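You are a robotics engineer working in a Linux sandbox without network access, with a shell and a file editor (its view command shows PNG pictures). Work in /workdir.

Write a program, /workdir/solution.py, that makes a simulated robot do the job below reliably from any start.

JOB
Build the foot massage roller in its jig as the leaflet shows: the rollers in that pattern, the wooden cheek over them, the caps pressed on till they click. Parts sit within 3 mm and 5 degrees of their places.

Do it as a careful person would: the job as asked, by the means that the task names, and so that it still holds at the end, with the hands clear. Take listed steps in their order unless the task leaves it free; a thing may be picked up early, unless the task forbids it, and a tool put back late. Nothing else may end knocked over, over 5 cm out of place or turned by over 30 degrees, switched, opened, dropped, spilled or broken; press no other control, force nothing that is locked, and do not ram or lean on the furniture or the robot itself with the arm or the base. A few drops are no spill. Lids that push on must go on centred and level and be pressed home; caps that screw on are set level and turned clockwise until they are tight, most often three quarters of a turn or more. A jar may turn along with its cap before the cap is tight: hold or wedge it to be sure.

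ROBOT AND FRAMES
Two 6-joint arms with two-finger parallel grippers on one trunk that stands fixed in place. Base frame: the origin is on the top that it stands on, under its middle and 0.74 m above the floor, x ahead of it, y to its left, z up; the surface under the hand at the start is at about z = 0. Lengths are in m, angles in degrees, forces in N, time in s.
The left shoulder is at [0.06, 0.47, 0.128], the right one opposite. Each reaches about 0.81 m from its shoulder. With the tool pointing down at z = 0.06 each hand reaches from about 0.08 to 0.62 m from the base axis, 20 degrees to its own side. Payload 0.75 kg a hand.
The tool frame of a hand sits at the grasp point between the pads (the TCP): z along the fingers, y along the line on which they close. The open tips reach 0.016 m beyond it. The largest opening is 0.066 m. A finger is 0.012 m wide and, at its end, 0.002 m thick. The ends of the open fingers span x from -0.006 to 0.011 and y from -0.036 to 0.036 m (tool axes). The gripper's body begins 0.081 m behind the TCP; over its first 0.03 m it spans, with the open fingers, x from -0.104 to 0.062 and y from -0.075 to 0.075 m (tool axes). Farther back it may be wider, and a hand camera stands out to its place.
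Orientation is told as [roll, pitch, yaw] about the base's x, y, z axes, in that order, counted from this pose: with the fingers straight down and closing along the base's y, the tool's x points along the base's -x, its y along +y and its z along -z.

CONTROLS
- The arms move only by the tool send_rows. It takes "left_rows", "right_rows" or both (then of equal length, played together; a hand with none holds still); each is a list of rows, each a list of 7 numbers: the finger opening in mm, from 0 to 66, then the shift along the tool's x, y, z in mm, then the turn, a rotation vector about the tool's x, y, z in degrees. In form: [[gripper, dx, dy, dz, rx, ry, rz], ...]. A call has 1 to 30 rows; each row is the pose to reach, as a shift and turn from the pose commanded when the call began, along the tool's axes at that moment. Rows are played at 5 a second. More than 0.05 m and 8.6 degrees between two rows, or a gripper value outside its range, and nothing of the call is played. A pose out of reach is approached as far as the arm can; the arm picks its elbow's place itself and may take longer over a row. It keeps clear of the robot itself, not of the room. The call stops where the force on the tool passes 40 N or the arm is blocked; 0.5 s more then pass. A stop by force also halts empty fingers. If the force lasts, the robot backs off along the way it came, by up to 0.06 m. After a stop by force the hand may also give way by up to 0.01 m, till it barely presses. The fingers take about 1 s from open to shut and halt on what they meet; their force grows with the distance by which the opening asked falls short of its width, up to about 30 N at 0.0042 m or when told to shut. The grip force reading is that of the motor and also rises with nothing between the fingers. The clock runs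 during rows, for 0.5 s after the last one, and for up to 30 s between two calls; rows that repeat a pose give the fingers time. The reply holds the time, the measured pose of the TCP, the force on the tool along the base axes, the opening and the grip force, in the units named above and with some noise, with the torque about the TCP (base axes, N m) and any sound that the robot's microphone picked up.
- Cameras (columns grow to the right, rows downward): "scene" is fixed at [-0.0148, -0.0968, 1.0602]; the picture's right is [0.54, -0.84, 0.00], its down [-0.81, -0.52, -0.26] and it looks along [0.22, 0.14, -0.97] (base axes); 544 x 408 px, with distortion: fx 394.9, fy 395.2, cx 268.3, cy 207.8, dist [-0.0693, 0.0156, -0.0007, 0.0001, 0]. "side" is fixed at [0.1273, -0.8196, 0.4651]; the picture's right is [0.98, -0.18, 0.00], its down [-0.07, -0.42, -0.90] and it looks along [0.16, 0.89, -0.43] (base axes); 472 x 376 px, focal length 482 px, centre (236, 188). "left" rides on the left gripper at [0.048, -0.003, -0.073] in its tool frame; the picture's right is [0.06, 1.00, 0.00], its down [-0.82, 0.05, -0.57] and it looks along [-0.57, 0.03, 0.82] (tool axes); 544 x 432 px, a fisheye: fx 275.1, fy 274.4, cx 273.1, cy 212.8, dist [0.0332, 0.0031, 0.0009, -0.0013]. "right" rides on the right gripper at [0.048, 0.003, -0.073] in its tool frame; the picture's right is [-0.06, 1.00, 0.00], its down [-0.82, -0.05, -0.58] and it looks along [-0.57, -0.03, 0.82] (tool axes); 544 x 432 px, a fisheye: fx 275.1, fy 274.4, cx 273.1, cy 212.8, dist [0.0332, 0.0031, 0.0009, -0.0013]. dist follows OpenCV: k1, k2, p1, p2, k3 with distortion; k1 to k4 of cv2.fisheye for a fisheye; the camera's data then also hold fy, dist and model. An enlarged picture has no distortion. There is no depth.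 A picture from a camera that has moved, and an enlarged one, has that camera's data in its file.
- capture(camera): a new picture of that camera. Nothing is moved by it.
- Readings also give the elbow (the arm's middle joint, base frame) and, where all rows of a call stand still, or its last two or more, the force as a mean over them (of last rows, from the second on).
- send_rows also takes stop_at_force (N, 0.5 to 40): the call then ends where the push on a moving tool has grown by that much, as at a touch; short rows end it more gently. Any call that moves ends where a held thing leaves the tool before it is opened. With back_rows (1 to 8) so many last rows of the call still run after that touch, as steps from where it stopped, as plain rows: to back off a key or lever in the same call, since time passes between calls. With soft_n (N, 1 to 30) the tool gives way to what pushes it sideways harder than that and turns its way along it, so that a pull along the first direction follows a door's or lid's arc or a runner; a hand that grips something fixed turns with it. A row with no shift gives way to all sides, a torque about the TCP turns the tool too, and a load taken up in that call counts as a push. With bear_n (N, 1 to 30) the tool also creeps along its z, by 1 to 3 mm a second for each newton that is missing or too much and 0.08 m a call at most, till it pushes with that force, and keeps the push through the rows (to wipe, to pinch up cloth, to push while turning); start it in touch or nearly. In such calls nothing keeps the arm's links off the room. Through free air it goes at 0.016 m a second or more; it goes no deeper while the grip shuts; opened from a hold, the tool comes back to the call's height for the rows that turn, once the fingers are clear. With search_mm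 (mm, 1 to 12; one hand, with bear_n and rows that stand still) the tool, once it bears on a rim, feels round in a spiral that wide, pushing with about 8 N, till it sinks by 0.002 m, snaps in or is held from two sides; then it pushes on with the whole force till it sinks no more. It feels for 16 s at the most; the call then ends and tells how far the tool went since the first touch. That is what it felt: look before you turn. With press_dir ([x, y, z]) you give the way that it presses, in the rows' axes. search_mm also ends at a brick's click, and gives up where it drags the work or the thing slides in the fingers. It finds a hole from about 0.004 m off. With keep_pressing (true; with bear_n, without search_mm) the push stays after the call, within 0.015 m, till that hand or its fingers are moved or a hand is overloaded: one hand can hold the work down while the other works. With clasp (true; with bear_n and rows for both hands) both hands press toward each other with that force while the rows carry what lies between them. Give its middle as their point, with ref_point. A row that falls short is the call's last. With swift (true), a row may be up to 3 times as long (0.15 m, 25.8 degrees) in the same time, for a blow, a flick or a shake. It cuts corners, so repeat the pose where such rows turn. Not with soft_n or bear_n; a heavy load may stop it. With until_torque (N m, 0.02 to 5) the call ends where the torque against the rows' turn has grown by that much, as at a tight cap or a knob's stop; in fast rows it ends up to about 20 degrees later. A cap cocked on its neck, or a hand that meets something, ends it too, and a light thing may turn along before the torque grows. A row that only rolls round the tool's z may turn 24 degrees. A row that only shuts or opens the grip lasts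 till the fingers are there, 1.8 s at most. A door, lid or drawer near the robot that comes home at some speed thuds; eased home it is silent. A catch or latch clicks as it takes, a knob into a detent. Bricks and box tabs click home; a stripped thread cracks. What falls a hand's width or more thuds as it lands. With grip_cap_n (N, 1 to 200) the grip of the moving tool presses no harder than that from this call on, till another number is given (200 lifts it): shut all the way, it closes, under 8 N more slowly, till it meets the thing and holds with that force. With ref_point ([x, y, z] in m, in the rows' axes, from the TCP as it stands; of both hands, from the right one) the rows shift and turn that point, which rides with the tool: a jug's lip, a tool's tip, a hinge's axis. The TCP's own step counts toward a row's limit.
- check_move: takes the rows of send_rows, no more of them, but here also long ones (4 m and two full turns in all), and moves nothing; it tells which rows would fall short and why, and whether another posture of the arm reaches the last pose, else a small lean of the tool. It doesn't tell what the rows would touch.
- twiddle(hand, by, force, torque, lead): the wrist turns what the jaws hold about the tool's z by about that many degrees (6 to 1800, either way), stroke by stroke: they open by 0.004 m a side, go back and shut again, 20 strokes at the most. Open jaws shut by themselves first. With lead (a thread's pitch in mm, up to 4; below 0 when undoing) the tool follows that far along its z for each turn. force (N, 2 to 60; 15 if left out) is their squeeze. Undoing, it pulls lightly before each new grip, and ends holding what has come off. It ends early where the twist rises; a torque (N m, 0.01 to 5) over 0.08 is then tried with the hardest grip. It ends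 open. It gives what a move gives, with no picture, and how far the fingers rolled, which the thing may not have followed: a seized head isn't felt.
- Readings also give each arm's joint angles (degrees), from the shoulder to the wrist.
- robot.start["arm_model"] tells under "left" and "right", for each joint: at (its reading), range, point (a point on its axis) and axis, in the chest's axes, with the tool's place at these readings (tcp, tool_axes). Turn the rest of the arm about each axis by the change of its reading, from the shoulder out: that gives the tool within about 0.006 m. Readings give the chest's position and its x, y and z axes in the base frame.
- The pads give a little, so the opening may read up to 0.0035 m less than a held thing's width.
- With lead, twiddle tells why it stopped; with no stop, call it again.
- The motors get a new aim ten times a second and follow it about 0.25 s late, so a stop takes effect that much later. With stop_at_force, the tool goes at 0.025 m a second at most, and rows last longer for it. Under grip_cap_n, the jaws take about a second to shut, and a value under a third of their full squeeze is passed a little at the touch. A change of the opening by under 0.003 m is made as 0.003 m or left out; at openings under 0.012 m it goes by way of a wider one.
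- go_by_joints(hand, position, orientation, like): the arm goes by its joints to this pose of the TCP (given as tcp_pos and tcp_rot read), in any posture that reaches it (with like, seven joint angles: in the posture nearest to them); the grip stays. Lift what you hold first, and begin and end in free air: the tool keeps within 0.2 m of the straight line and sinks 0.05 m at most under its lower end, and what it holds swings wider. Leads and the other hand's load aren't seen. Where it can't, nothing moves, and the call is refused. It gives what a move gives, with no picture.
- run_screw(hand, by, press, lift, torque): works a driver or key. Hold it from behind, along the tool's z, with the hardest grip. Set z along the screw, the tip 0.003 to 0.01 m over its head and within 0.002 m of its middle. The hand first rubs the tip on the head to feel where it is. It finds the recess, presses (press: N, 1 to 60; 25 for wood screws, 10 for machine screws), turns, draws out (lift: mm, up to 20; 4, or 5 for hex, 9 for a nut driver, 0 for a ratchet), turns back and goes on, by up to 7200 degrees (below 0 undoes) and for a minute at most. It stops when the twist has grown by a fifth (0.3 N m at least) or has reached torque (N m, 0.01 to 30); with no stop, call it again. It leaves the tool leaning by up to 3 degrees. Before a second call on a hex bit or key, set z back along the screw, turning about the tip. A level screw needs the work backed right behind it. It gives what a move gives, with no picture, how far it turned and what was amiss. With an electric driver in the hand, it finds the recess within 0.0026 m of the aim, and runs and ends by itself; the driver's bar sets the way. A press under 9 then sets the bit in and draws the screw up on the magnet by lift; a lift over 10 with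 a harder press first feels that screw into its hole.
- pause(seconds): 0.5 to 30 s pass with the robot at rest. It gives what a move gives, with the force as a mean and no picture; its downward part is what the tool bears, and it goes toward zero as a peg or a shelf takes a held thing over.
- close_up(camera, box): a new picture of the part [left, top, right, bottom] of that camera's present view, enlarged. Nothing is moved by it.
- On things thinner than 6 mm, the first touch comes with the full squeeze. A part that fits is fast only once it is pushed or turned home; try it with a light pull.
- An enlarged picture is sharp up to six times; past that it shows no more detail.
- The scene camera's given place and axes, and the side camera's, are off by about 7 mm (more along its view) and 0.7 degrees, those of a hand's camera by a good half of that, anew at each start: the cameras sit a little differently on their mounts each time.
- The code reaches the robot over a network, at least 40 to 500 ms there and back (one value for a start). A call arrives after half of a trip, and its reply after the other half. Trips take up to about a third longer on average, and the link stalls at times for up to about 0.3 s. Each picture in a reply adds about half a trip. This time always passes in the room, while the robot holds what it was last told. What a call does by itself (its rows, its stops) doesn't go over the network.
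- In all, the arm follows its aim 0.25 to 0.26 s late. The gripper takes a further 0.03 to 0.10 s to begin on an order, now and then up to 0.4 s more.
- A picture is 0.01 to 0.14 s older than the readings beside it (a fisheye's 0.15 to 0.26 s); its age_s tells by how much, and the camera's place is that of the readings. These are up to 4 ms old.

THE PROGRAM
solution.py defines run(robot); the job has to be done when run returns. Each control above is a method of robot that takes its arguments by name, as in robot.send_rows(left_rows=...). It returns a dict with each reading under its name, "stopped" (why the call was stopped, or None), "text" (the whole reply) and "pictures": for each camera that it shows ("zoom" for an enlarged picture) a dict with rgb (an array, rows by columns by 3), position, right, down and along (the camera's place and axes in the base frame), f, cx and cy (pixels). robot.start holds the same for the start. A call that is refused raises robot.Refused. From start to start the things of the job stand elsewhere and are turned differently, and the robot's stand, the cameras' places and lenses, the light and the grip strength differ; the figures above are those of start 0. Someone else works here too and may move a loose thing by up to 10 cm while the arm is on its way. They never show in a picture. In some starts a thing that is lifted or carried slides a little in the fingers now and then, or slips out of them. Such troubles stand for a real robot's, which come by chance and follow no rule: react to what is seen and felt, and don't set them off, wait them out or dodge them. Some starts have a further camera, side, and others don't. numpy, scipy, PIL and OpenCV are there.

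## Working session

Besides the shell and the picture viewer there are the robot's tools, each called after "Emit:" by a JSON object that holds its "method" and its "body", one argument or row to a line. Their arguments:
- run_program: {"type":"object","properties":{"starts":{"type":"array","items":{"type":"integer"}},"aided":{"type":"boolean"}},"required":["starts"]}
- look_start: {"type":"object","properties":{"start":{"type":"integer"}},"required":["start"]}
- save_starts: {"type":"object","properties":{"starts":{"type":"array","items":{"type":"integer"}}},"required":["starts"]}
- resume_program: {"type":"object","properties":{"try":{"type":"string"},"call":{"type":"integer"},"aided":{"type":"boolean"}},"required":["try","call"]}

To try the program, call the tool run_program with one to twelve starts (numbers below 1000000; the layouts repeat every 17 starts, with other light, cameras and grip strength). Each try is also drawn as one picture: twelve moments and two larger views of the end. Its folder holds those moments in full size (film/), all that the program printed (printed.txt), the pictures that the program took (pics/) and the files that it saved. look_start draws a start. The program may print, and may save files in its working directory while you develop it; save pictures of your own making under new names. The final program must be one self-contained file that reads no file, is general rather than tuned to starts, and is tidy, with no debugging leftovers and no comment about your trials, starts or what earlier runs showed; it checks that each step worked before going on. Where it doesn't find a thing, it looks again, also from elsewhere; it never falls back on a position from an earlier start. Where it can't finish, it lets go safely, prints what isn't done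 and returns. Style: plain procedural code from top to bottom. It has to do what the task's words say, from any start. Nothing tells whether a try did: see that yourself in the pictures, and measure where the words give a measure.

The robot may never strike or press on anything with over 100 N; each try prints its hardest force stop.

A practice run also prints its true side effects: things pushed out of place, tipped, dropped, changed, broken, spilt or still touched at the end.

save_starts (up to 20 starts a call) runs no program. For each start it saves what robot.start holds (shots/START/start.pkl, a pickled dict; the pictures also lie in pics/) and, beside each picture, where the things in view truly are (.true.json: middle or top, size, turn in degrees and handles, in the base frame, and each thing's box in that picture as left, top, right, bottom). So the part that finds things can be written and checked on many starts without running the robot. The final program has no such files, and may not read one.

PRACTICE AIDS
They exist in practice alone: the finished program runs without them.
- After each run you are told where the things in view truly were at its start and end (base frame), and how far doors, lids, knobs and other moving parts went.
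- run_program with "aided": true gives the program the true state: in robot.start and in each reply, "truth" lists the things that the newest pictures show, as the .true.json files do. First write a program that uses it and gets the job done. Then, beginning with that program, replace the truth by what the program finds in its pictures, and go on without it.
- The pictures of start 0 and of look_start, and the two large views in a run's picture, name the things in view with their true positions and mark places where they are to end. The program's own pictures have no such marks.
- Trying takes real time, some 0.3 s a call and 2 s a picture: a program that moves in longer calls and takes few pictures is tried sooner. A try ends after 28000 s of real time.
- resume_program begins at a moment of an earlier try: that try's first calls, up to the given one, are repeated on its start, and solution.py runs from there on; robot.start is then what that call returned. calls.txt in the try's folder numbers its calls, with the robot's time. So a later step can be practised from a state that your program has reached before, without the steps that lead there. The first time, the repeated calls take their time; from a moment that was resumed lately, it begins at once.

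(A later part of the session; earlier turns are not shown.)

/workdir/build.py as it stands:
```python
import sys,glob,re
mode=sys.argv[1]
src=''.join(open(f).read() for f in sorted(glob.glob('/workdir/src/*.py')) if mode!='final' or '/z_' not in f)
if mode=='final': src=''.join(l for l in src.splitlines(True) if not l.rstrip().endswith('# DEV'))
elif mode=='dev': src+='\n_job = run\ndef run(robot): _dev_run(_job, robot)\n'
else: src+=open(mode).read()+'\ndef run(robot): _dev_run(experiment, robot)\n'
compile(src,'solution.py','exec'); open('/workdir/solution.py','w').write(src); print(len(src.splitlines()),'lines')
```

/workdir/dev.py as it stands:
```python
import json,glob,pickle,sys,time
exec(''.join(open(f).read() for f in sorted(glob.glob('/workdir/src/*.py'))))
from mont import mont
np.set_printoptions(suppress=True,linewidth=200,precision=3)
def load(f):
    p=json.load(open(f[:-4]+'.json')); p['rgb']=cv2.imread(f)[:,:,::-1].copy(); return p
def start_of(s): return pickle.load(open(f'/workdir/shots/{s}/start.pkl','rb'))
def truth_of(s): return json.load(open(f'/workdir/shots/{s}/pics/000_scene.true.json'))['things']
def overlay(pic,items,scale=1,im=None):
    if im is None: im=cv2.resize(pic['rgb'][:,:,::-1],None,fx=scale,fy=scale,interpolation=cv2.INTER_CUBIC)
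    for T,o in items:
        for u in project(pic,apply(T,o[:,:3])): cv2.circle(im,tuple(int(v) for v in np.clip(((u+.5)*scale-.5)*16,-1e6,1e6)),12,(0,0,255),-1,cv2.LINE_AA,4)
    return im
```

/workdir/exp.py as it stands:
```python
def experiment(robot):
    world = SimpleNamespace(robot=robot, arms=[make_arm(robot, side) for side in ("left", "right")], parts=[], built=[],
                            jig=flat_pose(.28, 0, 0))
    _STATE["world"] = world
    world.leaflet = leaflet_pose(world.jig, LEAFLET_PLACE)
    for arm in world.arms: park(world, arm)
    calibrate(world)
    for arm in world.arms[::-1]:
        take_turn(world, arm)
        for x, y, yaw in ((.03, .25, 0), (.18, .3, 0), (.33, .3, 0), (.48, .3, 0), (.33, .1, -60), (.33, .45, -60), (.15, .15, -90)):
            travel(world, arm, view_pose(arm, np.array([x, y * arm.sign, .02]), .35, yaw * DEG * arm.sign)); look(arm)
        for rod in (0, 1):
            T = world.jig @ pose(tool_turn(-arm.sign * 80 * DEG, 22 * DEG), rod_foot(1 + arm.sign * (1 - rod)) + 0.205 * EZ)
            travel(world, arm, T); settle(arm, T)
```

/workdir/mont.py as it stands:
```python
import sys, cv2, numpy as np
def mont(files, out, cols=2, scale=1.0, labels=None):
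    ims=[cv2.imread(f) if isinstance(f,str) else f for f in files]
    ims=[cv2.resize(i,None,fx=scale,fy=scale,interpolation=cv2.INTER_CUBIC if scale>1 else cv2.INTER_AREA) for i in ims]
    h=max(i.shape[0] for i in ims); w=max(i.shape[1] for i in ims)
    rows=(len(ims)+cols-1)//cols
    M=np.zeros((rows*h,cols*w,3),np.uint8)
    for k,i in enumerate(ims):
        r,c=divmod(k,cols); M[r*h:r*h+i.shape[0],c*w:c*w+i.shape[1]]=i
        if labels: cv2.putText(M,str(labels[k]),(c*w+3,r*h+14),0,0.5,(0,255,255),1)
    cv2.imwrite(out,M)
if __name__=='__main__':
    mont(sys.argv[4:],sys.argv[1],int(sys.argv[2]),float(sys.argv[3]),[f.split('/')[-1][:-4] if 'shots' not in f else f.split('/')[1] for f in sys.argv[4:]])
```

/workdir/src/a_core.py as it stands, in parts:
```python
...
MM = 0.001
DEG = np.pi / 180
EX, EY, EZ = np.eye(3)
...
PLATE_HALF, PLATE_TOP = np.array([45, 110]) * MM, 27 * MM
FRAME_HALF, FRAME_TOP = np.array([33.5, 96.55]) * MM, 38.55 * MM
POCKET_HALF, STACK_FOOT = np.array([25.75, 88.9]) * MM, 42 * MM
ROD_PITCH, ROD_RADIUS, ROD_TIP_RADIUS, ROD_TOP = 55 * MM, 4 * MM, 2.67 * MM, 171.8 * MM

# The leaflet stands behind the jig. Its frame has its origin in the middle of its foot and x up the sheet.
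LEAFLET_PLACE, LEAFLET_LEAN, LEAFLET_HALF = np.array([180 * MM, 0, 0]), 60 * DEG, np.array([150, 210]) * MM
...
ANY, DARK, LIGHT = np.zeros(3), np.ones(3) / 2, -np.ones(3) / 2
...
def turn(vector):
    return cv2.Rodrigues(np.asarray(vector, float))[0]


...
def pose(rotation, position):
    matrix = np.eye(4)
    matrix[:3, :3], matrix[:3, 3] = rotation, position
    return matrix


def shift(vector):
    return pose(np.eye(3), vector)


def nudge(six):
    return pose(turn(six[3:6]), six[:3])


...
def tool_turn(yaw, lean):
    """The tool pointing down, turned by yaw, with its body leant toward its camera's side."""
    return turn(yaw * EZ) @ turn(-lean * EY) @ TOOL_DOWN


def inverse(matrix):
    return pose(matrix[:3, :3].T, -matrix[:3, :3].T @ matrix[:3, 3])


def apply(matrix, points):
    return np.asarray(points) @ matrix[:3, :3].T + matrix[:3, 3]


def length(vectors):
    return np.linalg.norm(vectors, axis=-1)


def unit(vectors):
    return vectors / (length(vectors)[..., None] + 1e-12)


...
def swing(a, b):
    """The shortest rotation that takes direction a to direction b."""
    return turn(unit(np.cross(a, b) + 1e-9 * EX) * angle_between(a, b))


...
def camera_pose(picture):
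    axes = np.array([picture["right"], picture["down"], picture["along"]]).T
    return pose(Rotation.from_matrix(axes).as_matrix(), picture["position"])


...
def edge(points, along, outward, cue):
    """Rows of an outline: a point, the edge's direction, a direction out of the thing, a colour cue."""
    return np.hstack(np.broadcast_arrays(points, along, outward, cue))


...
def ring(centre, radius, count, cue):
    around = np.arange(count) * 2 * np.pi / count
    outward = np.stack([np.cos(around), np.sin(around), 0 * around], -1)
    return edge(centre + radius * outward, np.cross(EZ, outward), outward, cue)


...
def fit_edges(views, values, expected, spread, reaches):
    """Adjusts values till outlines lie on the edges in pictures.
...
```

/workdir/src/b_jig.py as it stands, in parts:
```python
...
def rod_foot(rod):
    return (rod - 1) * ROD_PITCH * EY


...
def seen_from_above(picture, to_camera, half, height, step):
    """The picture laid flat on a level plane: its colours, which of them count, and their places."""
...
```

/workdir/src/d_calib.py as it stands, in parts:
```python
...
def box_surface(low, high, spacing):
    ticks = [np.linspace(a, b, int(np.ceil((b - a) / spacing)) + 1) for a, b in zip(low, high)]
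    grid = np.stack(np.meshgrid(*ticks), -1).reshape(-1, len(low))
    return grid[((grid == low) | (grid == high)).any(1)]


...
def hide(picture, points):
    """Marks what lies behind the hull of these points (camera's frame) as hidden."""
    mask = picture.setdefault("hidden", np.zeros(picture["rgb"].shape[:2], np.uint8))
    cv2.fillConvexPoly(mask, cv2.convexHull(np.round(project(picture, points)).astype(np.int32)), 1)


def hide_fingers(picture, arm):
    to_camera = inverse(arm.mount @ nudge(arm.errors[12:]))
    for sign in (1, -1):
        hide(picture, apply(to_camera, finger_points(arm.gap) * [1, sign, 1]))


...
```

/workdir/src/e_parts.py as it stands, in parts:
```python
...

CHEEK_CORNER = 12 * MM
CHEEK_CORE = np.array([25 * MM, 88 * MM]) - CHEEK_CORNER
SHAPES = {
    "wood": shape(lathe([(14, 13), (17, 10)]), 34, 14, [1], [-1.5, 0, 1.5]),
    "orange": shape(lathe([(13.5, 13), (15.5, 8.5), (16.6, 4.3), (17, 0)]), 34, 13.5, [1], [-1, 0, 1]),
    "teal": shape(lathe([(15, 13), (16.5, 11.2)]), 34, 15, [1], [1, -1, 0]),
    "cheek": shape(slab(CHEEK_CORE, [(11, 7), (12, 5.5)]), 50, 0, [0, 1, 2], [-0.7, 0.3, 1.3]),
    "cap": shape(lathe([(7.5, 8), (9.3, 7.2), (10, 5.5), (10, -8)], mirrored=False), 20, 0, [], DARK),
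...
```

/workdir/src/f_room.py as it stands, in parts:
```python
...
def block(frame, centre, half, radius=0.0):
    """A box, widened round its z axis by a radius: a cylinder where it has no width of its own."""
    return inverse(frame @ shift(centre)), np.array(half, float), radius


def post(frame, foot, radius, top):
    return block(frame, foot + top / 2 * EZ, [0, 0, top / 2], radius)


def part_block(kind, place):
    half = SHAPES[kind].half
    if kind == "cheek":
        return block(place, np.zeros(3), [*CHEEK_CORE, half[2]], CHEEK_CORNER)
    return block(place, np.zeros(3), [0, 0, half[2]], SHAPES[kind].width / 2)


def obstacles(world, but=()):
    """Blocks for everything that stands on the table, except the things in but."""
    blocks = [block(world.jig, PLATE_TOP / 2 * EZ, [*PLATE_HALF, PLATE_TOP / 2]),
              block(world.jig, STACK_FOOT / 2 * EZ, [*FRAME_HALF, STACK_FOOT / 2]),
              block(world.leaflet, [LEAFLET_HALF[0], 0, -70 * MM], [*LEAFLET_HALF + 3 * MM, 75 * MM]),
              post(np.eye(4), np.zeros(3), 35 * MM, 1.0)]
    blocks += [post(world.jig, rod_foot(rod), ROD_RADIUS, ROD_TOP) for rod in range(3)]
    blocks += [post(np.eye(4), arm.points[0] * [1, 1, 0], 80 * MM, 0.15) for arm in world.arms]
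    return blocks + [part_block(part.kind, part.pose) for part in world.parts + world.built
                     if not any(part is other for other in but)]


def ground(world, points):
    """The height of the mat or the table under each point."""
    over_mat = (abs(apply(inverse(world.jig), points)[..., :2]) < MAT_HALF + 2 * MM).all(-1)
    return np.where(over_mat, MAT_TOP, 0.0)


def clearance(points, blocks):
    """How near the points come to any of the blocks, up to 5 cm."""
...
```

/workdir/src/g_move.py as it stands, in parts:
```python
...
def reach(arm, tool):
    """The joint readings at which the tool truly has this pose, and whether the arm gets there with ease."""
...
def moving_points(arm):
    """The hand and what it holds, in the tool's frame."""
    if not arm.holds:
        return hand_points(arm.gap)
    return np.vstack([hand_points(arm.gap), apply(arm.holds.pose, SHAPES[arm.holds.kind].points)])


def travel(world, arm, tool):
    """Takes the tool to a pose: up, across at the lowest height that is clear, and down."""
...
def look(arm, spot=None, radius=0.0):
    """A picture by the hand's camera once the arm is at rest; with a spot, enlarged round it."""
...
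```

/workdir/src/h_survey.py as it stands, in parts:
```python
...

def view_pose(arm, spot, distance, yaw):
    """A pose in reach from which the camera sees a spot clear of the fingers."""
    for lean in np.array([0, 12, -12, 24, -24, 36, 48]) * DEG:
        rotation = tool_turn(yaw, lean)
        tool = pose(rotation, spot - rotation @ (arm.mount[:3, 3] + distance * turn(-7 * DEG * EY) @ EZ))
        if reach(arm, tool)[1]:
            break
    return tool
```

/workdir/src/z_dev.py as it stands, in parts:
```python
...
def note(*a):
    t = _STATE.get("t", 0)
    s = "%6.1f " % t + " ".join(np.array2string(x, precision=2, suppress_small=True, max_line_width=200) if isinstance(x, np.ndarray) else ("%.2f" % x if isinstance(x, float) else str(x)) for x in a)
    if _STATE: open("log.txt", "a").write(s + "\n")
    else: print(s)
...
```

View /workdir/v/a.png

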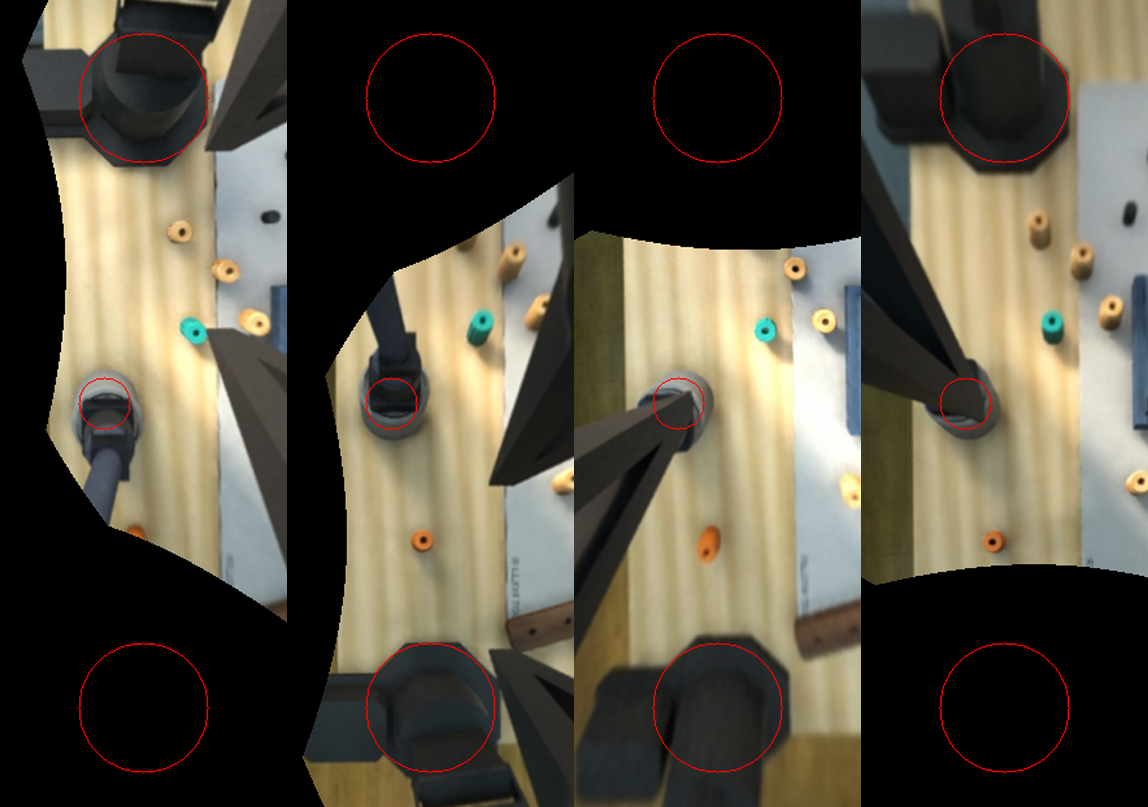

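```bash
cd /workdir
python3 - <<'EOF'
s=open('/workdir/src/f_room.py').read()
old=s[s.index('def obstacles'):s.index('def ground')]
new='''def fixtures(world):
    """Blocks for the jig, the leaflet, the bench's posts and the feet of the mast and the arms."""
    base = np.eye(4)
    blocks = [block(world.jig, PLATE_TOP / 2 * EZ, [*PLATE_HALF, PLATE_TOP / 2]),
              block(world.jig, STACK_FOOT / 2 * EZ, [*FRAME_HALF, STACK_FOOT / 2]),
              block(world.leaflet, [LEAFLET_HALF[0], 0, -70 * MM], [*LEAFLET_HALF + 3 * MM, 75 * MM]),
              post(base, np.zeros(3), 53 * MM, 0.04), post(base, np.zeros(3), 40 * MM, 0.7)]
    blocks += [post(world.jig, rod_foot(rod), ROD_RADIUS, ROD_TOP) for rod in range(3)]
    for arm in world.arms:
        foot = arm.points[0] * [1, 1, 0]
        blocks += [post(base, foot, 103 * MM, 12 * MM), post(base, foot, 72 * MM, 0.16),
                   block(base, foot + [-0.13, 0, 0.035], [0.07, 0.055, 0.035]),
                   post(world.jig, BENCH_POST * [1, arm.sign, 0], 30 * MM, SHELF_CORNER[2])]
    return blocks


def obstacles(world, but=()):
    """Blocks for everything that a hand may meet, except the ground and the parts in but."""
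    shelf = block(world.jig, SHELF_CORNER + [0.2, 0, 0.1], [0.2, 0.7, 0.1])
    parts = [part for part in world.parts + world.built if not any(part is other for other in but)]
    return [shelf, *fixtures(world), *(part_block(part.kind, part.pose) for part in parts)]


'''
s=s.replace(old,new); open('/workdir/src/f_room.py','w').write(s)
s=open('/workdir/src/a_core.py').read()
s=s.replace('''# The leaflet stands''','''# The bench, from the jig: its top, a post, and the lower front edge of the shelf that the posts carry.
BENCH_HALF, BENCH_POST, SHELF_CORNER = np.array([0.4, 0.6]), np.array([0.375, 0.445, 0]), np.array([0.18, 0, 0.46])

# The leaflet stands''')
open('/workdir/src/a_core.py','w').write(s)
EOF
cat >> src/e_parts.py <<'EOF'


def silhouette(points, to_camera, count, cue):
    """The outline of a convex shape as a camera sees it."""
    seen = apply(to_camera, points)
    seen = seen @ swing(EZ, seen.mean(0))
    flat = seen[:, :2] / seen[:, 2:]
    order = ConvexHull(flat).vertices
    order = np.r_[order, order[0]]
    run = np.r_[0, np.cumsum(length(np.diff(flat[order], axis=0)))]
    at = np.linspace(0, run[-1], count, endpoint=False)
    index = np.searchsorted(run, at, "right") - 1
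    start, end = points[order[index]], points[order[index + 1]]
    places = start + (end - start) * ((at - run[index]) / np.diff(run)[index])[:, None]
    return edge(places, unit(end - start), places, cue)


def part_outline(kind, to_camera):
    """The silhouette of a part and, where an end face shows, its bores and its rim."""
    form, facing = SHAPES[kind], unit(inverse(to_camera)[:3, 3])[2]
    rows = [silhouette(form.points, to_camera, 96 if kind == "cheek" else 48, form.cue)]
    if abs(facing) > 0.4:
        out = np.sign(facing) * EZ
        rows += [ring(rod_foot(bore) + out * (form.half[2] - 1.5 * MM), BORE_RADIUS, 16, DARK) for bore in form.bores]
        if form.face and picture_scale(to_camera):
            rows.append(ring(out * form.half[2], form.face, 24, ANY))
    return np.vstack(rows)


def picture_scale(to_camera):
    return length(to_camera[:3, 3]) < 0.17


def fit_part(picture, kind, to_camera, spread, widest):
    """Refines a part's pose in the camera's frame. Returns it and the share of its outline that is met."""
    pixels_per_mm = picture["f"] * MM / length(to_camera[:3, 3])
    reaches = np.geomspace(widest / MM * pixels_per_mm, max(0.8 * pixels_per_mm, 1.8), 7)
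    view = (picture, lambda six: to_camera @ nudge(six), lambda seen: part_outline(kind, seen))
    six, shares = fit_edges([view], np.zeros(6), np.zeros(6), spread, reaches)
    return to_camera @ nudge(six), shares[0]
EOF
sed -i 's/^CHEEK_CORNER = 12 \* MM/BORE_RADIUS, CHEEK_CORNER = 4.6 * MM, 12 * MM/' src/e_parts.py
cat > t19.py <<'EOF'
# test set: start pictures of the hand cameras with poses fitted to the truth
from dev import *
class R: pass
def kind_of(n): return [k for k,w in(('wood','ridged'),('teal','teal'),('orange','orange'),('cheek','cheek'),('cap','cap')) if w in n][0]
def things(s,h):
    return json.load(open(f'shots/{s}/pics/000_{h}.true.json'))['things']
if __name__=='__main__':
  print(things(2,'right')[:3]); print([t for t in things(4,'scene') if t['tilt']>30])
  for s in(0,3,5):
    for h in('left','right'):
        p=load(f'shots/{s}/pics/000_{h}.png'); C=camera_pose(p); th=[t for t in things(s,h) if 'box' in t]
        print(s,h,len(th),len(things(s,h)))
EOF
python3 t19.py
```

```text
[{'name': 'ridged wooden roller', 'centre': [0.26, 0.125, 0.021], 'size': [0.034, 0.034, 0.026], 'yaw': -19.0, 'tilt': 0, 'foot_top_z': [0.008, 0.034], 'box': [437, 73, 470, 105]}, {'name': 'orange barrel roller', 'centre': [0.469, -0.404, 0.016], 'size': [0.034, 0.034, 0.026], 'yaw': 109.0, 'tilt': 71, 'foot_top_z': [-0.009, 0.041]}, {'name': 'ridged wooden roller', 'centre': [0.179, -0.205, 0.021], 'size': [0.034, 0.034, 0.026], 'yaw': -92.0, 'tilt': 0, 'foot_top_z': [0.008, 0.034], 'box': [178, 14, 214, 46]}]
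[{'name': 'black end cap', 'centre': [0.408, -0.217, 0.01], 'size': [0.02, 0.02, 0.016], 'yaw': 105.0, 'tilt': 87, 'foot_top_z': [-0.004, 0.023], 'box': [322, 140, 329, 148]}]
0 left 13 16
0 right 14 16
3 left 14 16
3 right 16 16
5 left 11 16
5 right 15 16
```

```bash
cd /workdir; python3 - <<'EOF'
s=open('/workdir/src/h_survey.py').read()
old=s[s.index('def view_pose'):]
new='''def view_pose(world, arm, spot, distance, yaw):
    """A clear pose in reach from which the camera sees a spot beyond the fingers, or None."""
    blocks = obstacles(world)
    for lean in np.array([0, 12, -12, 24, -24, 36, 48]) * DEG:
        for turned in np.array([0, 30, -30]) * DEG:
            rotation = tool_turn(yaw + turned, lean)
            tool = pose(rotation, spot - rotation @ (arm.mount[:3, 3] + distance * turn(-7 * DEG * EY) @ EZ))
            if tool[2, 3] > 80 * MM and reach(arm, tool)[1] and clearance(apply(tool, moving_points(arm)), blocks) > 25 * MM:
                return tool
    return None
'''
open('/workdir/src/h_survey.py','w').write(s.replace(old,new))
s=open('/workdir/exp.py').read()
s=s[:s.index('        for x, y, yaw in')]+'''        for x, y, yaw in ((.1, .08, -60), (.04, .25, 0), (.18, .33, 0), (.33, .33, 0), (.48, .33, 0), (.38, .1, -30)):
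            T = view_pose(world, arm, np.array([x, y * arm.sign, .02]), .32, yaw * DEG * arm.sign)
            if T is None: note("no view", x, y); continue
            travel(world, arm, T); look(arm)
'''
open('/workdir/exp.py','w').write(s)
EOF
python3 build.py exp.py
```

```text
892 lines
```

Emit:
{"method": "run_program", "body": {
  "starts": [1,5,11,12,13,14]
}}

```text
start 1: the program ran to its end; ended at 133 s after 85 calls; force stops 0; side effects: none; picture: runs/008_start1/film.png
truly, at the start (base frame, m): ridged wooden roller middle [0.164, 0.213, 0.021], turned 165.0 degrees; orange barrel roller middle [0.244, -0.412, 0.021], turned -99.0 degrees; ridged wooden roller middle [0.128, 0.298, 0.021], turned -167.0 degrees; teal fluted roller middle [0.228, 0.349, 0.021], turned 65.0 degrees; ridged wooden roller middle [0.349, -0.343, 0.021], turned -23.0 degrees; teal fluted roller middle [0.48, 0.205, 0.013], turned -141.0 degrees; teal fluted roller middle [0.136, -0.085, 0.021], turned 136.0 degrees; ridged wooden roller middle [0.166, -0.003, 0.021], turned 28.0 degrees; teal fluted roller middle [0.203, -0.273, 0.021], turned 131.0 degrees; ridged wooden roller middle [0.117, -0.173, 0.019], turned -61.0 degrees; orange barrel roller middle [0.206, 0.278, 0.021], turned -37.0 degrees; ridged wooden roller middle [0.358, -0.156, 0.021], turned -76.0 degrees; dark wooden cheek middle [0.288, 0.364, 0.015], turned 90.0 degrees; black end cap middle [0.14, -0.375, 0.016], turned 19.0 degrees; black end cap middle [0.18, -0.371, 0.016], turned 48.0 degrees; black end cap middle [0.392, -0.414, 0.016], turned 83.0 degrees
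truly, at the end (base frame, m): ridged wooden roller middle [0.164, 0.213, 0.021], turned 165.0 degrees; orange barrel roller middle [0.244, -0.412, 0.021], turned -99.0 degrees; ridged wooden roller middle [0.128, 0.298, 0.021], turned -167.0 degrees; teal fluted roller middle [0.228, 0.349, 0.021], turned 65.0 degrees; ridged wooden roller middle [0.349, -0.343, 0.021], turned -23.0 degrees; teal fluted roller middle [0.48, 0.205, 0.013], turned -141.0 degrees; teal fluted roller middle [0.136, -0.085, 0.021], turned 136.0 degrees; ridged wooden roller middle [0.166, -0.003, 0.021], turned 28.0 degrees; teal fluted roller middle [0.203, -0.273, 0.021], turned 131.0 degrees; ridged wooden roller middle [0.117, -0.173, 0.019], turned -61.0 degrees; orange barrel roller middle [0.206, 0.278, 0.021], turned -37.0 degrees; ridged wooden roller middle [0.358, -0.156, 0.021], turned -76.0 degrees; dark wooden cheek middle [0.288, 0.364, 0.015], turned 90.0 degrees; black end cap middle [0.14, -0.375, 0.016], turned 19.0 degrees; black end cap middle [0.18, -0.371, 0.016], turned 48.0 degrees; black end cap middle [0.392, -0.414, 0.016], turned 83.0 degrees
sim 133 s, real 207 s, cpu 11 s, calls 85, pics 26

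start 5: the program ran to its end; ended at 127 s after 85 calls; force stops 0; side effects: none; picture: runs/008_start5/film.png
truly, at the start (base frame, m): ridged wooden roller middle [0.25, 0.361, 0.021], turned 80.0 degrees; orange barrel roller middle [0.472, -0.372, 0.013], turned -53.0 degrees; ridged wooden roller middle [0.145, 0.029, 0.021], turned 13.0 degrees; teal fluted roller middle [0.114, 0.172, 0.018], turned 76.0 degrees; ridged wooden roller middle [0.162, -0.253, 0.021], turned 73.0 degrees; teal fluted roller middle [0.308, 0.201, 0.021], turned 117.0 degrees; teal fluted roller middle [0.325, -0.095, 0.021], turned 0.0 degrees; ridged wooden roller middle [0.164, 0.29, 0.021], turned 37.0 degrees; teal fluted roller middle [0.132, -0.048, 0.021], turned -4.0 degrees; ridged wooden roller middle [0.234, -0.323, 0.021], turned -84.0 degrees; orange barrel roller middle [0.137, 0.11, 0.021], turned 8.0 degrees; ridged wooden roller middle [0.077, -0.139, 0.013], turned 158.0 degrees; dark wooden cheek middle [0.372, 0.324, 0.015], turned 172.0 degrees; black end cap middle [0.359, -0.172, 0.016], turned -95.0 degrees; black end cap middle [0.173, -0.353, 0.016], turned -128.0 degrees; black end cap middle [0.148, -0.193, 0.016], turned -72.0 degrees
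truly, at the end (base frame, m): ridged wooden roller middle [0.25, 0.361, 0.021], turned 80.0 degrees; orange barrel roller middle [0.472, -0.372, 0.013], turned -53.0 degrees; ridged wooden roller middle [0.145, 0.029, 0.021], turned 13.0 degrees; teal fluted roller middle [0.114, 0.172, 0.018], turned 76.0 degrees; ridged wooden roller middle [0.162, -0.253, 0.021], turned 73.0 degrees; teal fluted roller middle [0.308, 0.201, 0.021], turned 117.0 degrees; teal fluted roller middle [0.325, -0.095, 0.021], turned 0.0 degrees; ridged wooden roller middle [0.164, 0.29, 0.021], turned 37.0 degrees; teal fluted roller middle [0.132, -0.048, 0.021], turned -4.0 degrees; ridged wooden roller middle [0.234, -0.323, 0.021], turned -84.0 degrees; orange barrel roller middle [0.137, 0.11, 0.021], turned 8.0 degrees; ridged wooden roller middle [0.077, -0.139, 0.013], turned 158.0 degrees; dark wooden cheek middle [0.372, 0.324, 0.015], turned 172.0 degrees; black end cap middle [0.359, -0.172, 0.016], turned -95.0 degrees; black end cap middle [0.173, -0.353, 0.016], turned -128.0 degrees; black end cap middle [0.148, -0.193, 0.016], turned -72.0 degrees
sim 127 s, real 206 s, cpu 12 s, calls 85, pics 26

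start 11: the program ran to its end; ended at 165 s after 85 calls; force stops 0; side effects: none; picture: runs/008_start11/film.png
truly, at the start (base frame, m): ridged wooden roller middle [0.193, 0.229, 0.021], turned 61.0 degrees; orange barrel roller middle [0.38, -0.162, 0.021], turned -150.0 degrees; ridged wooden roller middle [0.206, -0.095, 0.021], turned 147.0 degrees; teal fluted roller middle [0.307, 0.39, 0.021], turned 38.0 degrees; ridged wooden roller middle [0.302, -0.381, 0.021], turned 149.0 degrees; teal fluted roller middle [0.424, 0.337, 0.021], turned 80.0 degrees; teal fluted roller middle [0.207, -0.297, 0.021], turned -32.0 degrees; ridged wooden roller middle [0.261, 0.196, 0.021], turned -139.0 degrees; teal fluted roller middle [0.441, -0.289, 0.021], turned 18.0 degrees; ridged wooden roller middle [0.223, -0.163, 0.021], turned -71.0 degrees; orange barrel roller middle [0.156, 0.362, 0.016], turned 105.0 degrees; ridged wooden roller middle [0.326, -0.297, 0.021], turned 94.0 degrees; dark wooden cheek middle [0.181, 0.075, 0.015], turned -78.0 degrees; black end cap middle [0.547, -0.23, 0.008], turned 36.0 degrees; black end cap middle [0.247, -0.215, 0.016], turned -73.0 degrees; black end cap middle [0.477, -0.196, 0.008], turned -9.0 degrees
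truly, at the end (base frame, m): ridged wooden roller middle [0.193, 0.229, 0.021], turned 61.0 degrees; orange barrel roller middle [0.38, -0.162, 0.021], turned -150.0 degrees; ridged wooden roller middle [0.206, -0.095, 0.021], turned 147.0 degrees; teal fluted roller middle [0.307, 0.39, 0.021], turned 38.0 degrees; ridged wooden roller middle [0.302, -0.381, 0.021], turned 149.0 degrees; teal fluted roller middle [0.424, 0.337, 0.021], turned 80.0 degrees; teal fluted roller middle [0.207, -0.297, 0.021], turned -32.0 degrees; ridged wooden roller middle [0.261, 0.196, 0.021], turned -139.0 degrees; teal fluted roller middle [0.441, -0.289, 0.021], turned 18.0 degrees; ridged wooden roller middle [0.223, -0.163, 0.021], turned -71.0 degrees; orange barrel roller middle [0.156, 0.362, 0.016], turned 105.0 degrees; ridged wooden roller middle [0.326, -0.297, 0.021], turned 94.0 degrees; dark wooden cheek middle [0.181, 0.075, 0.015], turned -78.0 degrees; black end cap middle [0.547, -0.23, 0.008], turned 36.0 degrees; black end cap middle [0.247, -0.215, 0.016], turned -73.0 degrees; black end cap middle [0.477, -0.196, 0.008], turned -9.0 degrees
sim 164 s, real 224 s, cpu 10 s, calls 85, pics 26

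start 12: the program ran to its end; ended at 147 s after 85 calls; force stops 0; side effects: none; picture: runs/008_start12/film.png
truly, at the start (base frame, m): ridged wooden roller middle [0.177, 0.344, 0.021], turned 50.0 degrees; orange barrel roller middle [0.523, -0.239, 0.013], turned -63.0 degrees; ridged wooden roller middle [0.242, 0.426, 0.021], turned 152.0 degrees; teal fluted roller middle [0.412, 0.288, 0.021], turned -139.0 degrees; ridged wooden roller middle [0.183, -0.23, 0.021], turned 98.0 degrees; teal fluted roller middle [0.22, 0.208, 0.021], turned -109.0 degrees; teal fluted roller middle [0.188, -0.017, 0.021], turned -30.0 degrees; ridged wooden roller middle [0.165, 0.131, 0.018], turned 121.0 degrees; teal fluted roller middle [0.25, -0.239, 0.021], turned 24.0 degrees; ridged wooden roller middle [0.216, -0.304, 0.021], turned 179.0 degrees; orange barrel roller middle [0.242, 0.344, 0.021], turned -157.0 degrees; ridged wooden roller middle [0.238, -0.104, 0.021], turned 11.0 degrees; dark wooden cheek middle [0.435, 0.412, 0.015], turned 27.0 degrees; black end cap middle [0.29, -0.308, 0.016], turned 150.0 degrees; black end cap middle [0.372, -0.29, 0.016], turned 130.0 degrees; black end cap middle [0.429, -0.318, 0.016], turned -71.0 degrees
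truly, at the end (base frame, m): ridged wooden roller middle [0.177, 0.344, 0.021], turned 50.0 degrees; orange barrel roller middle [0.523, -0.239, 0.013], turned -63.0 degrees; ridged wooden roller middle [0.242, 0.426, 0.021], turned 152.0 degrees; teal fluted roller middle [0.412, 0.288, 0.021], turned -139.0 degrees; ridged wooden roller middle [0.183, -0.23, 0.021], turned 98.0 degrees; teal fluted roller middle [0.22, 0.208, 0.021], turned -109.0 degrees; teal fluted roller middle [0.188, -0.017, 0.021], turned -30.0 degrees; ridged wooden roller middle [0.165, 0.131, 0.018], turned 121.0 degrees; teal fluted roller middle [0.25, -0.239, 0.021], turned 24.0 degrees; ridged wooden roller middle [0.216, -0.304, 0.021], turned 179.0 degrees; orange barrel roller middle [0.242, 0.344, 0.021], turned -157.0 degrees; ridged wooden roller middle [0.238, -0.104, 0.021], turned 11.0 degrees; dark wooden cheek middle [0.435, 0.412, 0.015], turned 27.0 degrees; black end cap middle [0.29, -0.308, 0.016], turned 150.0 degrees; black end cap middle [0.372, -0.29, 0.016], turned 130.0 degrees; black end cap middle [0.429, -0.318, 0.016], turned -71.0 degrees
sim 147 s, real 209 s, cpu 11 s, calls 85, pics 26

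start 13: the program ran to its end; ended at 131 s after 85 calls; force stops 0; side effects: none; picture: runs/008_start13/film.png
truly, at the start (base frame, m): ridged wooden roller middle [0.392, 0.198, 0.021], turned 162.0 degrees; orange barrel roller middle [0.369, -0.223, 0.021], turned 81.0 degrees; ridged wooden roller middle [0.212, -0.063, 0.021], turned -176.0 degrees; teal fluted roller middle [0.339, 0.243, 0.021], turned -1.0 degrees; ridged wooden roller middle [0.283, -0.35, 0.021], turned -58.0 degrees; teal fluted roller middle [0.193, 0.034, 0.021], turned 178.0 degrees; teal fluted roller middle [0.197, -0.218, 0.021], turned 40.0 degrees; ridged wooden roller middle [0.432, 0.311, 0.021], turned 129.0 degrees; teal fluted roller middle [0.557, -0.306, 0.013], turned -163.0 degrees; ridged wooden roller middle [0.375, -0.007, 0.021], turned 93.0 degrees; orange barrel roller middle [0.208, 0.161, 0.021], turned 135.0 degrees; ridged wooden roller middle [0.505, -0.233, 0.013], turned 73.0 degrees; dark wooden cheek middle [0.032, 0.249, 0.007], turned -132.0 degrees; black end cap middle [0.253, -0.138, 0.016], turned -145.0 degrees; black end cap middle [0.345, -0.348, 0.016], turned -73.0 degrees; black end cap middle [0.162, -0.272, 0.01], turned 92.0 degrees
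truly, at the end (base frame, m): ridged wooden roller middle [0.392, 0.198, 0.021], turned 162.0 degrees; orange barrel roller middle [0.369, -0.223, 0.021], turned 81.0 degrees; ridged wooden roller middle [0.212, -0.063, 0.021], turned -176.0 degrees; teal fluted roller middle [0.339, 0.243, 0.021], turned -1.0 degrees; ridged wooden roller middle [0.283, -0.35, 0.021], turned -58.0 degrees; teal fluted roller middle [0.193, 0.034, 0.021], turned 178.0 degrees; teal fluted roller middle [0.197, -0.218, 0.021], turned 40.0 degrees; ridged wooden roller middle [0.432, 0.311, 0.021], turned 129.0 degrees; teal fluted roller middle [0.557, -0.306, 0.013], turned -163.0 degrees; ridged wooden roller middle [0.375, -0.007, 0.021], turned 93.0 degrees; orange barrel roller middle [0.208, 0.161, 0.021], turned 135.0 degrees; ridged wooden roller middle [0.505, -0.233, 0.013], turned 73.0 degrees; dark wooden cheek middle [0.032, 0.249, 0.007], turned -132.0 degrees; black end cap middle [0.253, -0.138, 0.016], turned -145.0 degrees; black end cap middle [0.345, -0.348, 0.016], turned -73.0 degrees; black end cap middle [0.162, -0.272, 0.01], turned 92.0 degrees
sim 131 s, real 201 s, cpu 12 s, calls 85, pics 26

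start 14: the program ran to its end; ended at 152 s after 85 calls; force stops 0; side effects: none; picture: runs/008_start14/film.png
truly, at the start (base frame, m): ridged wooden roller middle [0.077, 0.277, 0.013], turned 28.0 degrees; orange barrel roller middle [0.279, -0.461, 0.021], turned 136.0 degrees; ridged wooden roller middle [0.222, 0.299, 0.021], turned 7.0 degrees; teal fluted roller middle [0.063, 0.123, 0.013], turned -166.0 degrees; ridged wooden roller middle [0.189, -0.088, 0.021], turned -95.0 degrees; teal fluted roller middle [0.145, 0.105, 0.013], turned 79.0 degrees; teal fluted roller middle [0.31, -0.375, 0.021], turned 25.0 degrees; ridged wooden roller middle [0.193, -0.022, 0.021], turned 113.0 degrees; teal fluted roller middle [0.291, -0.318, 0.021], turned 116.0 degrees; ridged wooden roller middle [0.165, -0.33, 0.018], turned -125.0 degrees; orange barrel roller middle [0.279, 0.213, 0.021], turned -132.0 degrees; ridged wooden roller middle [0.377, -0.321, 0.021], turned 27.0 degrees; dark wooden cheek middle [0.49, 0.19, 0.012], turned -9.0 degrees; black end cap middle [0.328, -0.437, 0.016], turned -18.0 degrees; black end cap middle [0.463, -0.364, 0.01], turned 92.0 degrees; black end cap middle [0.498, -0.433, 0.008], turned 43.0 degrees
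truly, at the end (base frame, m): ridged wooden roller middle [0.077, 0.277, 0.013], turned 28.0 degrees; orange barrel roller middle [0.279, -0.461, 0.021], turned 136.0 degrees; ridged wooden roller middle [0.222, 0.299, 0.021], turned 7.0 degrees; teal fluted roller middle [0.063, 0.123, 0.013], turned -166.0 degrees; ridged wooden roller middle [0.189, -0.088, 0.021], turned -95.0 degrees; teal fluted roller middle [0.145, 0.105, 0.013], turned 79.0 degrees; teal fluted roller middle [0.31, -0.375, 0.021], turned 25.0 degrees; ridged wooden roller middle [0.193, -0.022, 0.021], turned 113.0 degrees; teal fluted roller middle [0.291, -0.318, 0.021], turned 116.0 degrees; ridged wooden roller middle [0.165, -0.33, 0.018], turned -125.0 degrees; orange barrel roller middle [0.279, 0.213, 0.021], turned -132.0 degrees; ridged wooden roller middle [0.377, -0.321, 0.021], turned 27.0 degrees; dark wooden cheek middle [0.49, 0.19, 0.012], turned -9.0 degrees; black end cap middle [0.328, -0.437, 0.016], turned -18.0 degrees; black end cap middle [0.463, -0.364, 0.01], turned 92.0 degrees; black end cap middle [0.498, -0.433, 0.008], turned 43.0 degrees
sim 152 s, real 210 s, cpu 11 s, calls 85, pics 26
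```

```bash
cd /workdir
cat >> dev.py <<'EOF'
def kind_of(n): return [k for k,w in(('wood','ridged'),('teal','teal'),('orange','orange'),('cheek','cheek'),('cap','cap')) if w in n][0]
def run_of(d):
    w,P,L=pickle.load(open(f'/workdir/runs/{d}/state.pkl','rb'))
    FS=[f for f in sorted(glob.glob(f'/workdir/runs/{d}/pics/*.png')) if '/000_' not in f and 'scene' not in f]
    for p,f in zip(P,FS): p['rgb']=cv2.imread(f)[:,:,::-1].copy(); p['file']=f
    return w,P,L
def all_truth(s):
    s%=17; return [(kind_of(t['name']),np.array(t['centre']),t['tilt']) for t in json.load(open(f'/workdir/shots/{s}/pics/000_right.true.json'))['things']]
EOF
cat > src/h_find.py <<'EOF'

# ---------------------------------------------------------------- finding parts

def hide_fixtures(world, picture):
    """Marks the parts of a picture in which the fingers or anything fixed or built cover the table."""
    hide_fingers(picture, picture["arm"])
    blocks = fixtures(world) + [part_block(part.kind, part.pose) for part in world.built]
    for to_block, half, radius in blocks:
        corners = box_surface(-half - 1e-6, half + 1e-6, 30 * MM)
        points = apply(inverse(to_block @ picture["eye"]), corners[:, None] + ring(0, radius, 12, ANY)[:, :3]).reshape(-1, 3)
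        points = points[points[:, 2] > 0.3 * length(points)]
        if len(points) > 2:
            hide(picture, points)


def blobs(world, picture):
    """Places where something of a part's size and hue stands out from the table: (contrast, kind, pose)."""
    step, eye = 2 * MM, picture["eye"][:3, 3]
    half = 0.36 if picture.get("model") else 0.14
    window = shift([*(eye + (0.3 if picture.get("model") else 1) * eye[2] / -picture["eye"][2, 2] * picture["eye"][:3, 2])[:2], 0])
    colours, valid, places = seen_from_above(picture, inverse(picture["eye"]) @ window, (half, half), 20 * MM, step)
    places = apply(window, places)
    valid &= (abs(apply(inverse(world.jig), places)[..., :2]) < BENCH_HALF).all(-1)
    valid &= length((places - eye)[..., :2]) < 1.4 * eye[2]
    logs = np.log(colours + 12)
    found = []
    for kind in ("wood", "teal", "cap", "cheek"):
        likeness = np.where(valid, cv2.GaussianBlur(logs @ -SHAPES[kind].cue.astype(np.float32), (0, 0), 1), np.nan)
        if kind == "cheek":
            inner = np.array([[x, y, 0] for x in (-15, 15) for y in (-70, -25, 25, 70)]) * MM
            outer = np.array([[x, y, 0] for x in (-38, 38) for y in (-70, -25, 25, 70)] + [[x, y, 0] for x in (-12, 12) for y in (-102, 102)]) * MM
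            yaws = np.arange(0, 180, 10) * DEG
        else:
            inner = ring(0, SHAPES[kind].width * 0.3, 6, ANY)[:, :3]
            outer, yaws = ring(0, SHAPES[kind].width * 0.9, 12, ANY)[:, :3], [0]
        padded, scores = np.pad(likeness, 60, constant_values=np.nan), []
        stride = 2 if kind == "cheek" else 1
        for yaw in yaws:
            levels = []
            for offsets, fill, rank in ((inner, -9, 0.35), (outer, 9, 0.6)):
                stack = [padded[60 + row:, 60 + column:][:len(likeness):stride, :len(likeness):stride]
                         for column, row, _ in np.round(offsets @ turn(-yaw * EZ) / step).astype(int)]
                levels.append(np.sort(np.nan_to_num(stack, nan=fill), 0)[int(rank * len(stack))])
            scores.append(cv2.GaussianBlur(np.maximum(levels[0] - levels[1], 0), (0, 0), 1.5))
        best, turned = np.max(scores, 0), np.argmax(scores, 0)
        peaks = (best == cv2.dilate(best, np.ones((15, 15)))) & (best > 0.08)
        for row, column in zip(*np.nonzero(peaks)):
            found.append((best[row, column], kind, pose(turn(yaws[turned[row, column]] * EZ), places[row * stride, column * stride])))
    return sorted(found, key=lambda blob: -blob[0])
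EOF
cat > t20.py <<'EOF'
from dev import *
RUNS=['007_start2','007_start4']+[f'008_start{s}' for s in(1,5,11,12,13,14)]
if __name__=='__main__':
  TP={};FP={}; t0=time.time(); n=0
  for d in RUNS:
    w,P,L=run_of(d); TH=all_truth(int(d.split('start')[1])); seen=np.zeros(len(TH),int)
    for p in P:
        hide_fixtures(w,p); n+=1
        for c,k,T in blobs(w,p):
            m=[i for i,(kk,x,_) in enumerate(TH) if (kk==k or kk=='orange' and k=='wood') and length(x[:2]-T[:2,3])<.02]
            if m: TP.setdefault(k,[]).append(c); seen[m[0]]+=1
            else: FP.setdefault(k,[]).append(c)
    print(d,seen)
  print((time.time()-t0)/n,'s/pic',n)
  for k in TP: print(k,'TP',len(TP[k]),np.percentile(TP[k],[0,2,5,10,50]),'FP',len(FP.get(k,[])),np.percentile(FP.get(k,[0]),[25,50,75,90,100]))
EOF
python3 t20.py
```

```text
007_start2 [13  5 15  8  9  8  8 10 12 17  7  6  3  8  5 12]
007_start4 [12  3 14  7  9 14 16  6  7 11  3 17  6 10  9  5]
008_start1 [11  6  6  5  5  5 14 18 10 11  7 15  3  4  5  6]
008_start5 [ 6  5 16 12 10  8 12  7 17  6 13  8  5  9  6 11]
008_start11 [10 10 13  8  7  7  6 16  7 12  4  9  7  4 12  7]
008_start12 [ 7  5  5  7  8 14 12 11  8  4  6 13  4  8  8  8]
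008_start13 [11  8 14  9  6 17 11  6  3 15 15  5  1 14  7  7]
008_start14 [ 2  4  4  4 14 11  8 14 10  7  9  7  2  7  6  5]
0.23171647427217015 s/pic 212
wood TP 588 [0.095 0.217 0.295 0.337 0.843] FP 841 [0.089 0.102 0.136 0.22  0.536]
teal TP 305 [0.1   0.248 0.379 0.568 0.949] FP 173 [0.087 0.094 0.105 0.117 0.283]
cap TP 183 [0.081 0.185 0.457 0.672 1.093] FP 2542 [0.101 0.161 0.31  0.512 1.362]
cheek TP 31 [0.082 0.123 0.161 0.299 0.583] FP 214 [0.091 0.105 0.125 0.235 0.703]
```

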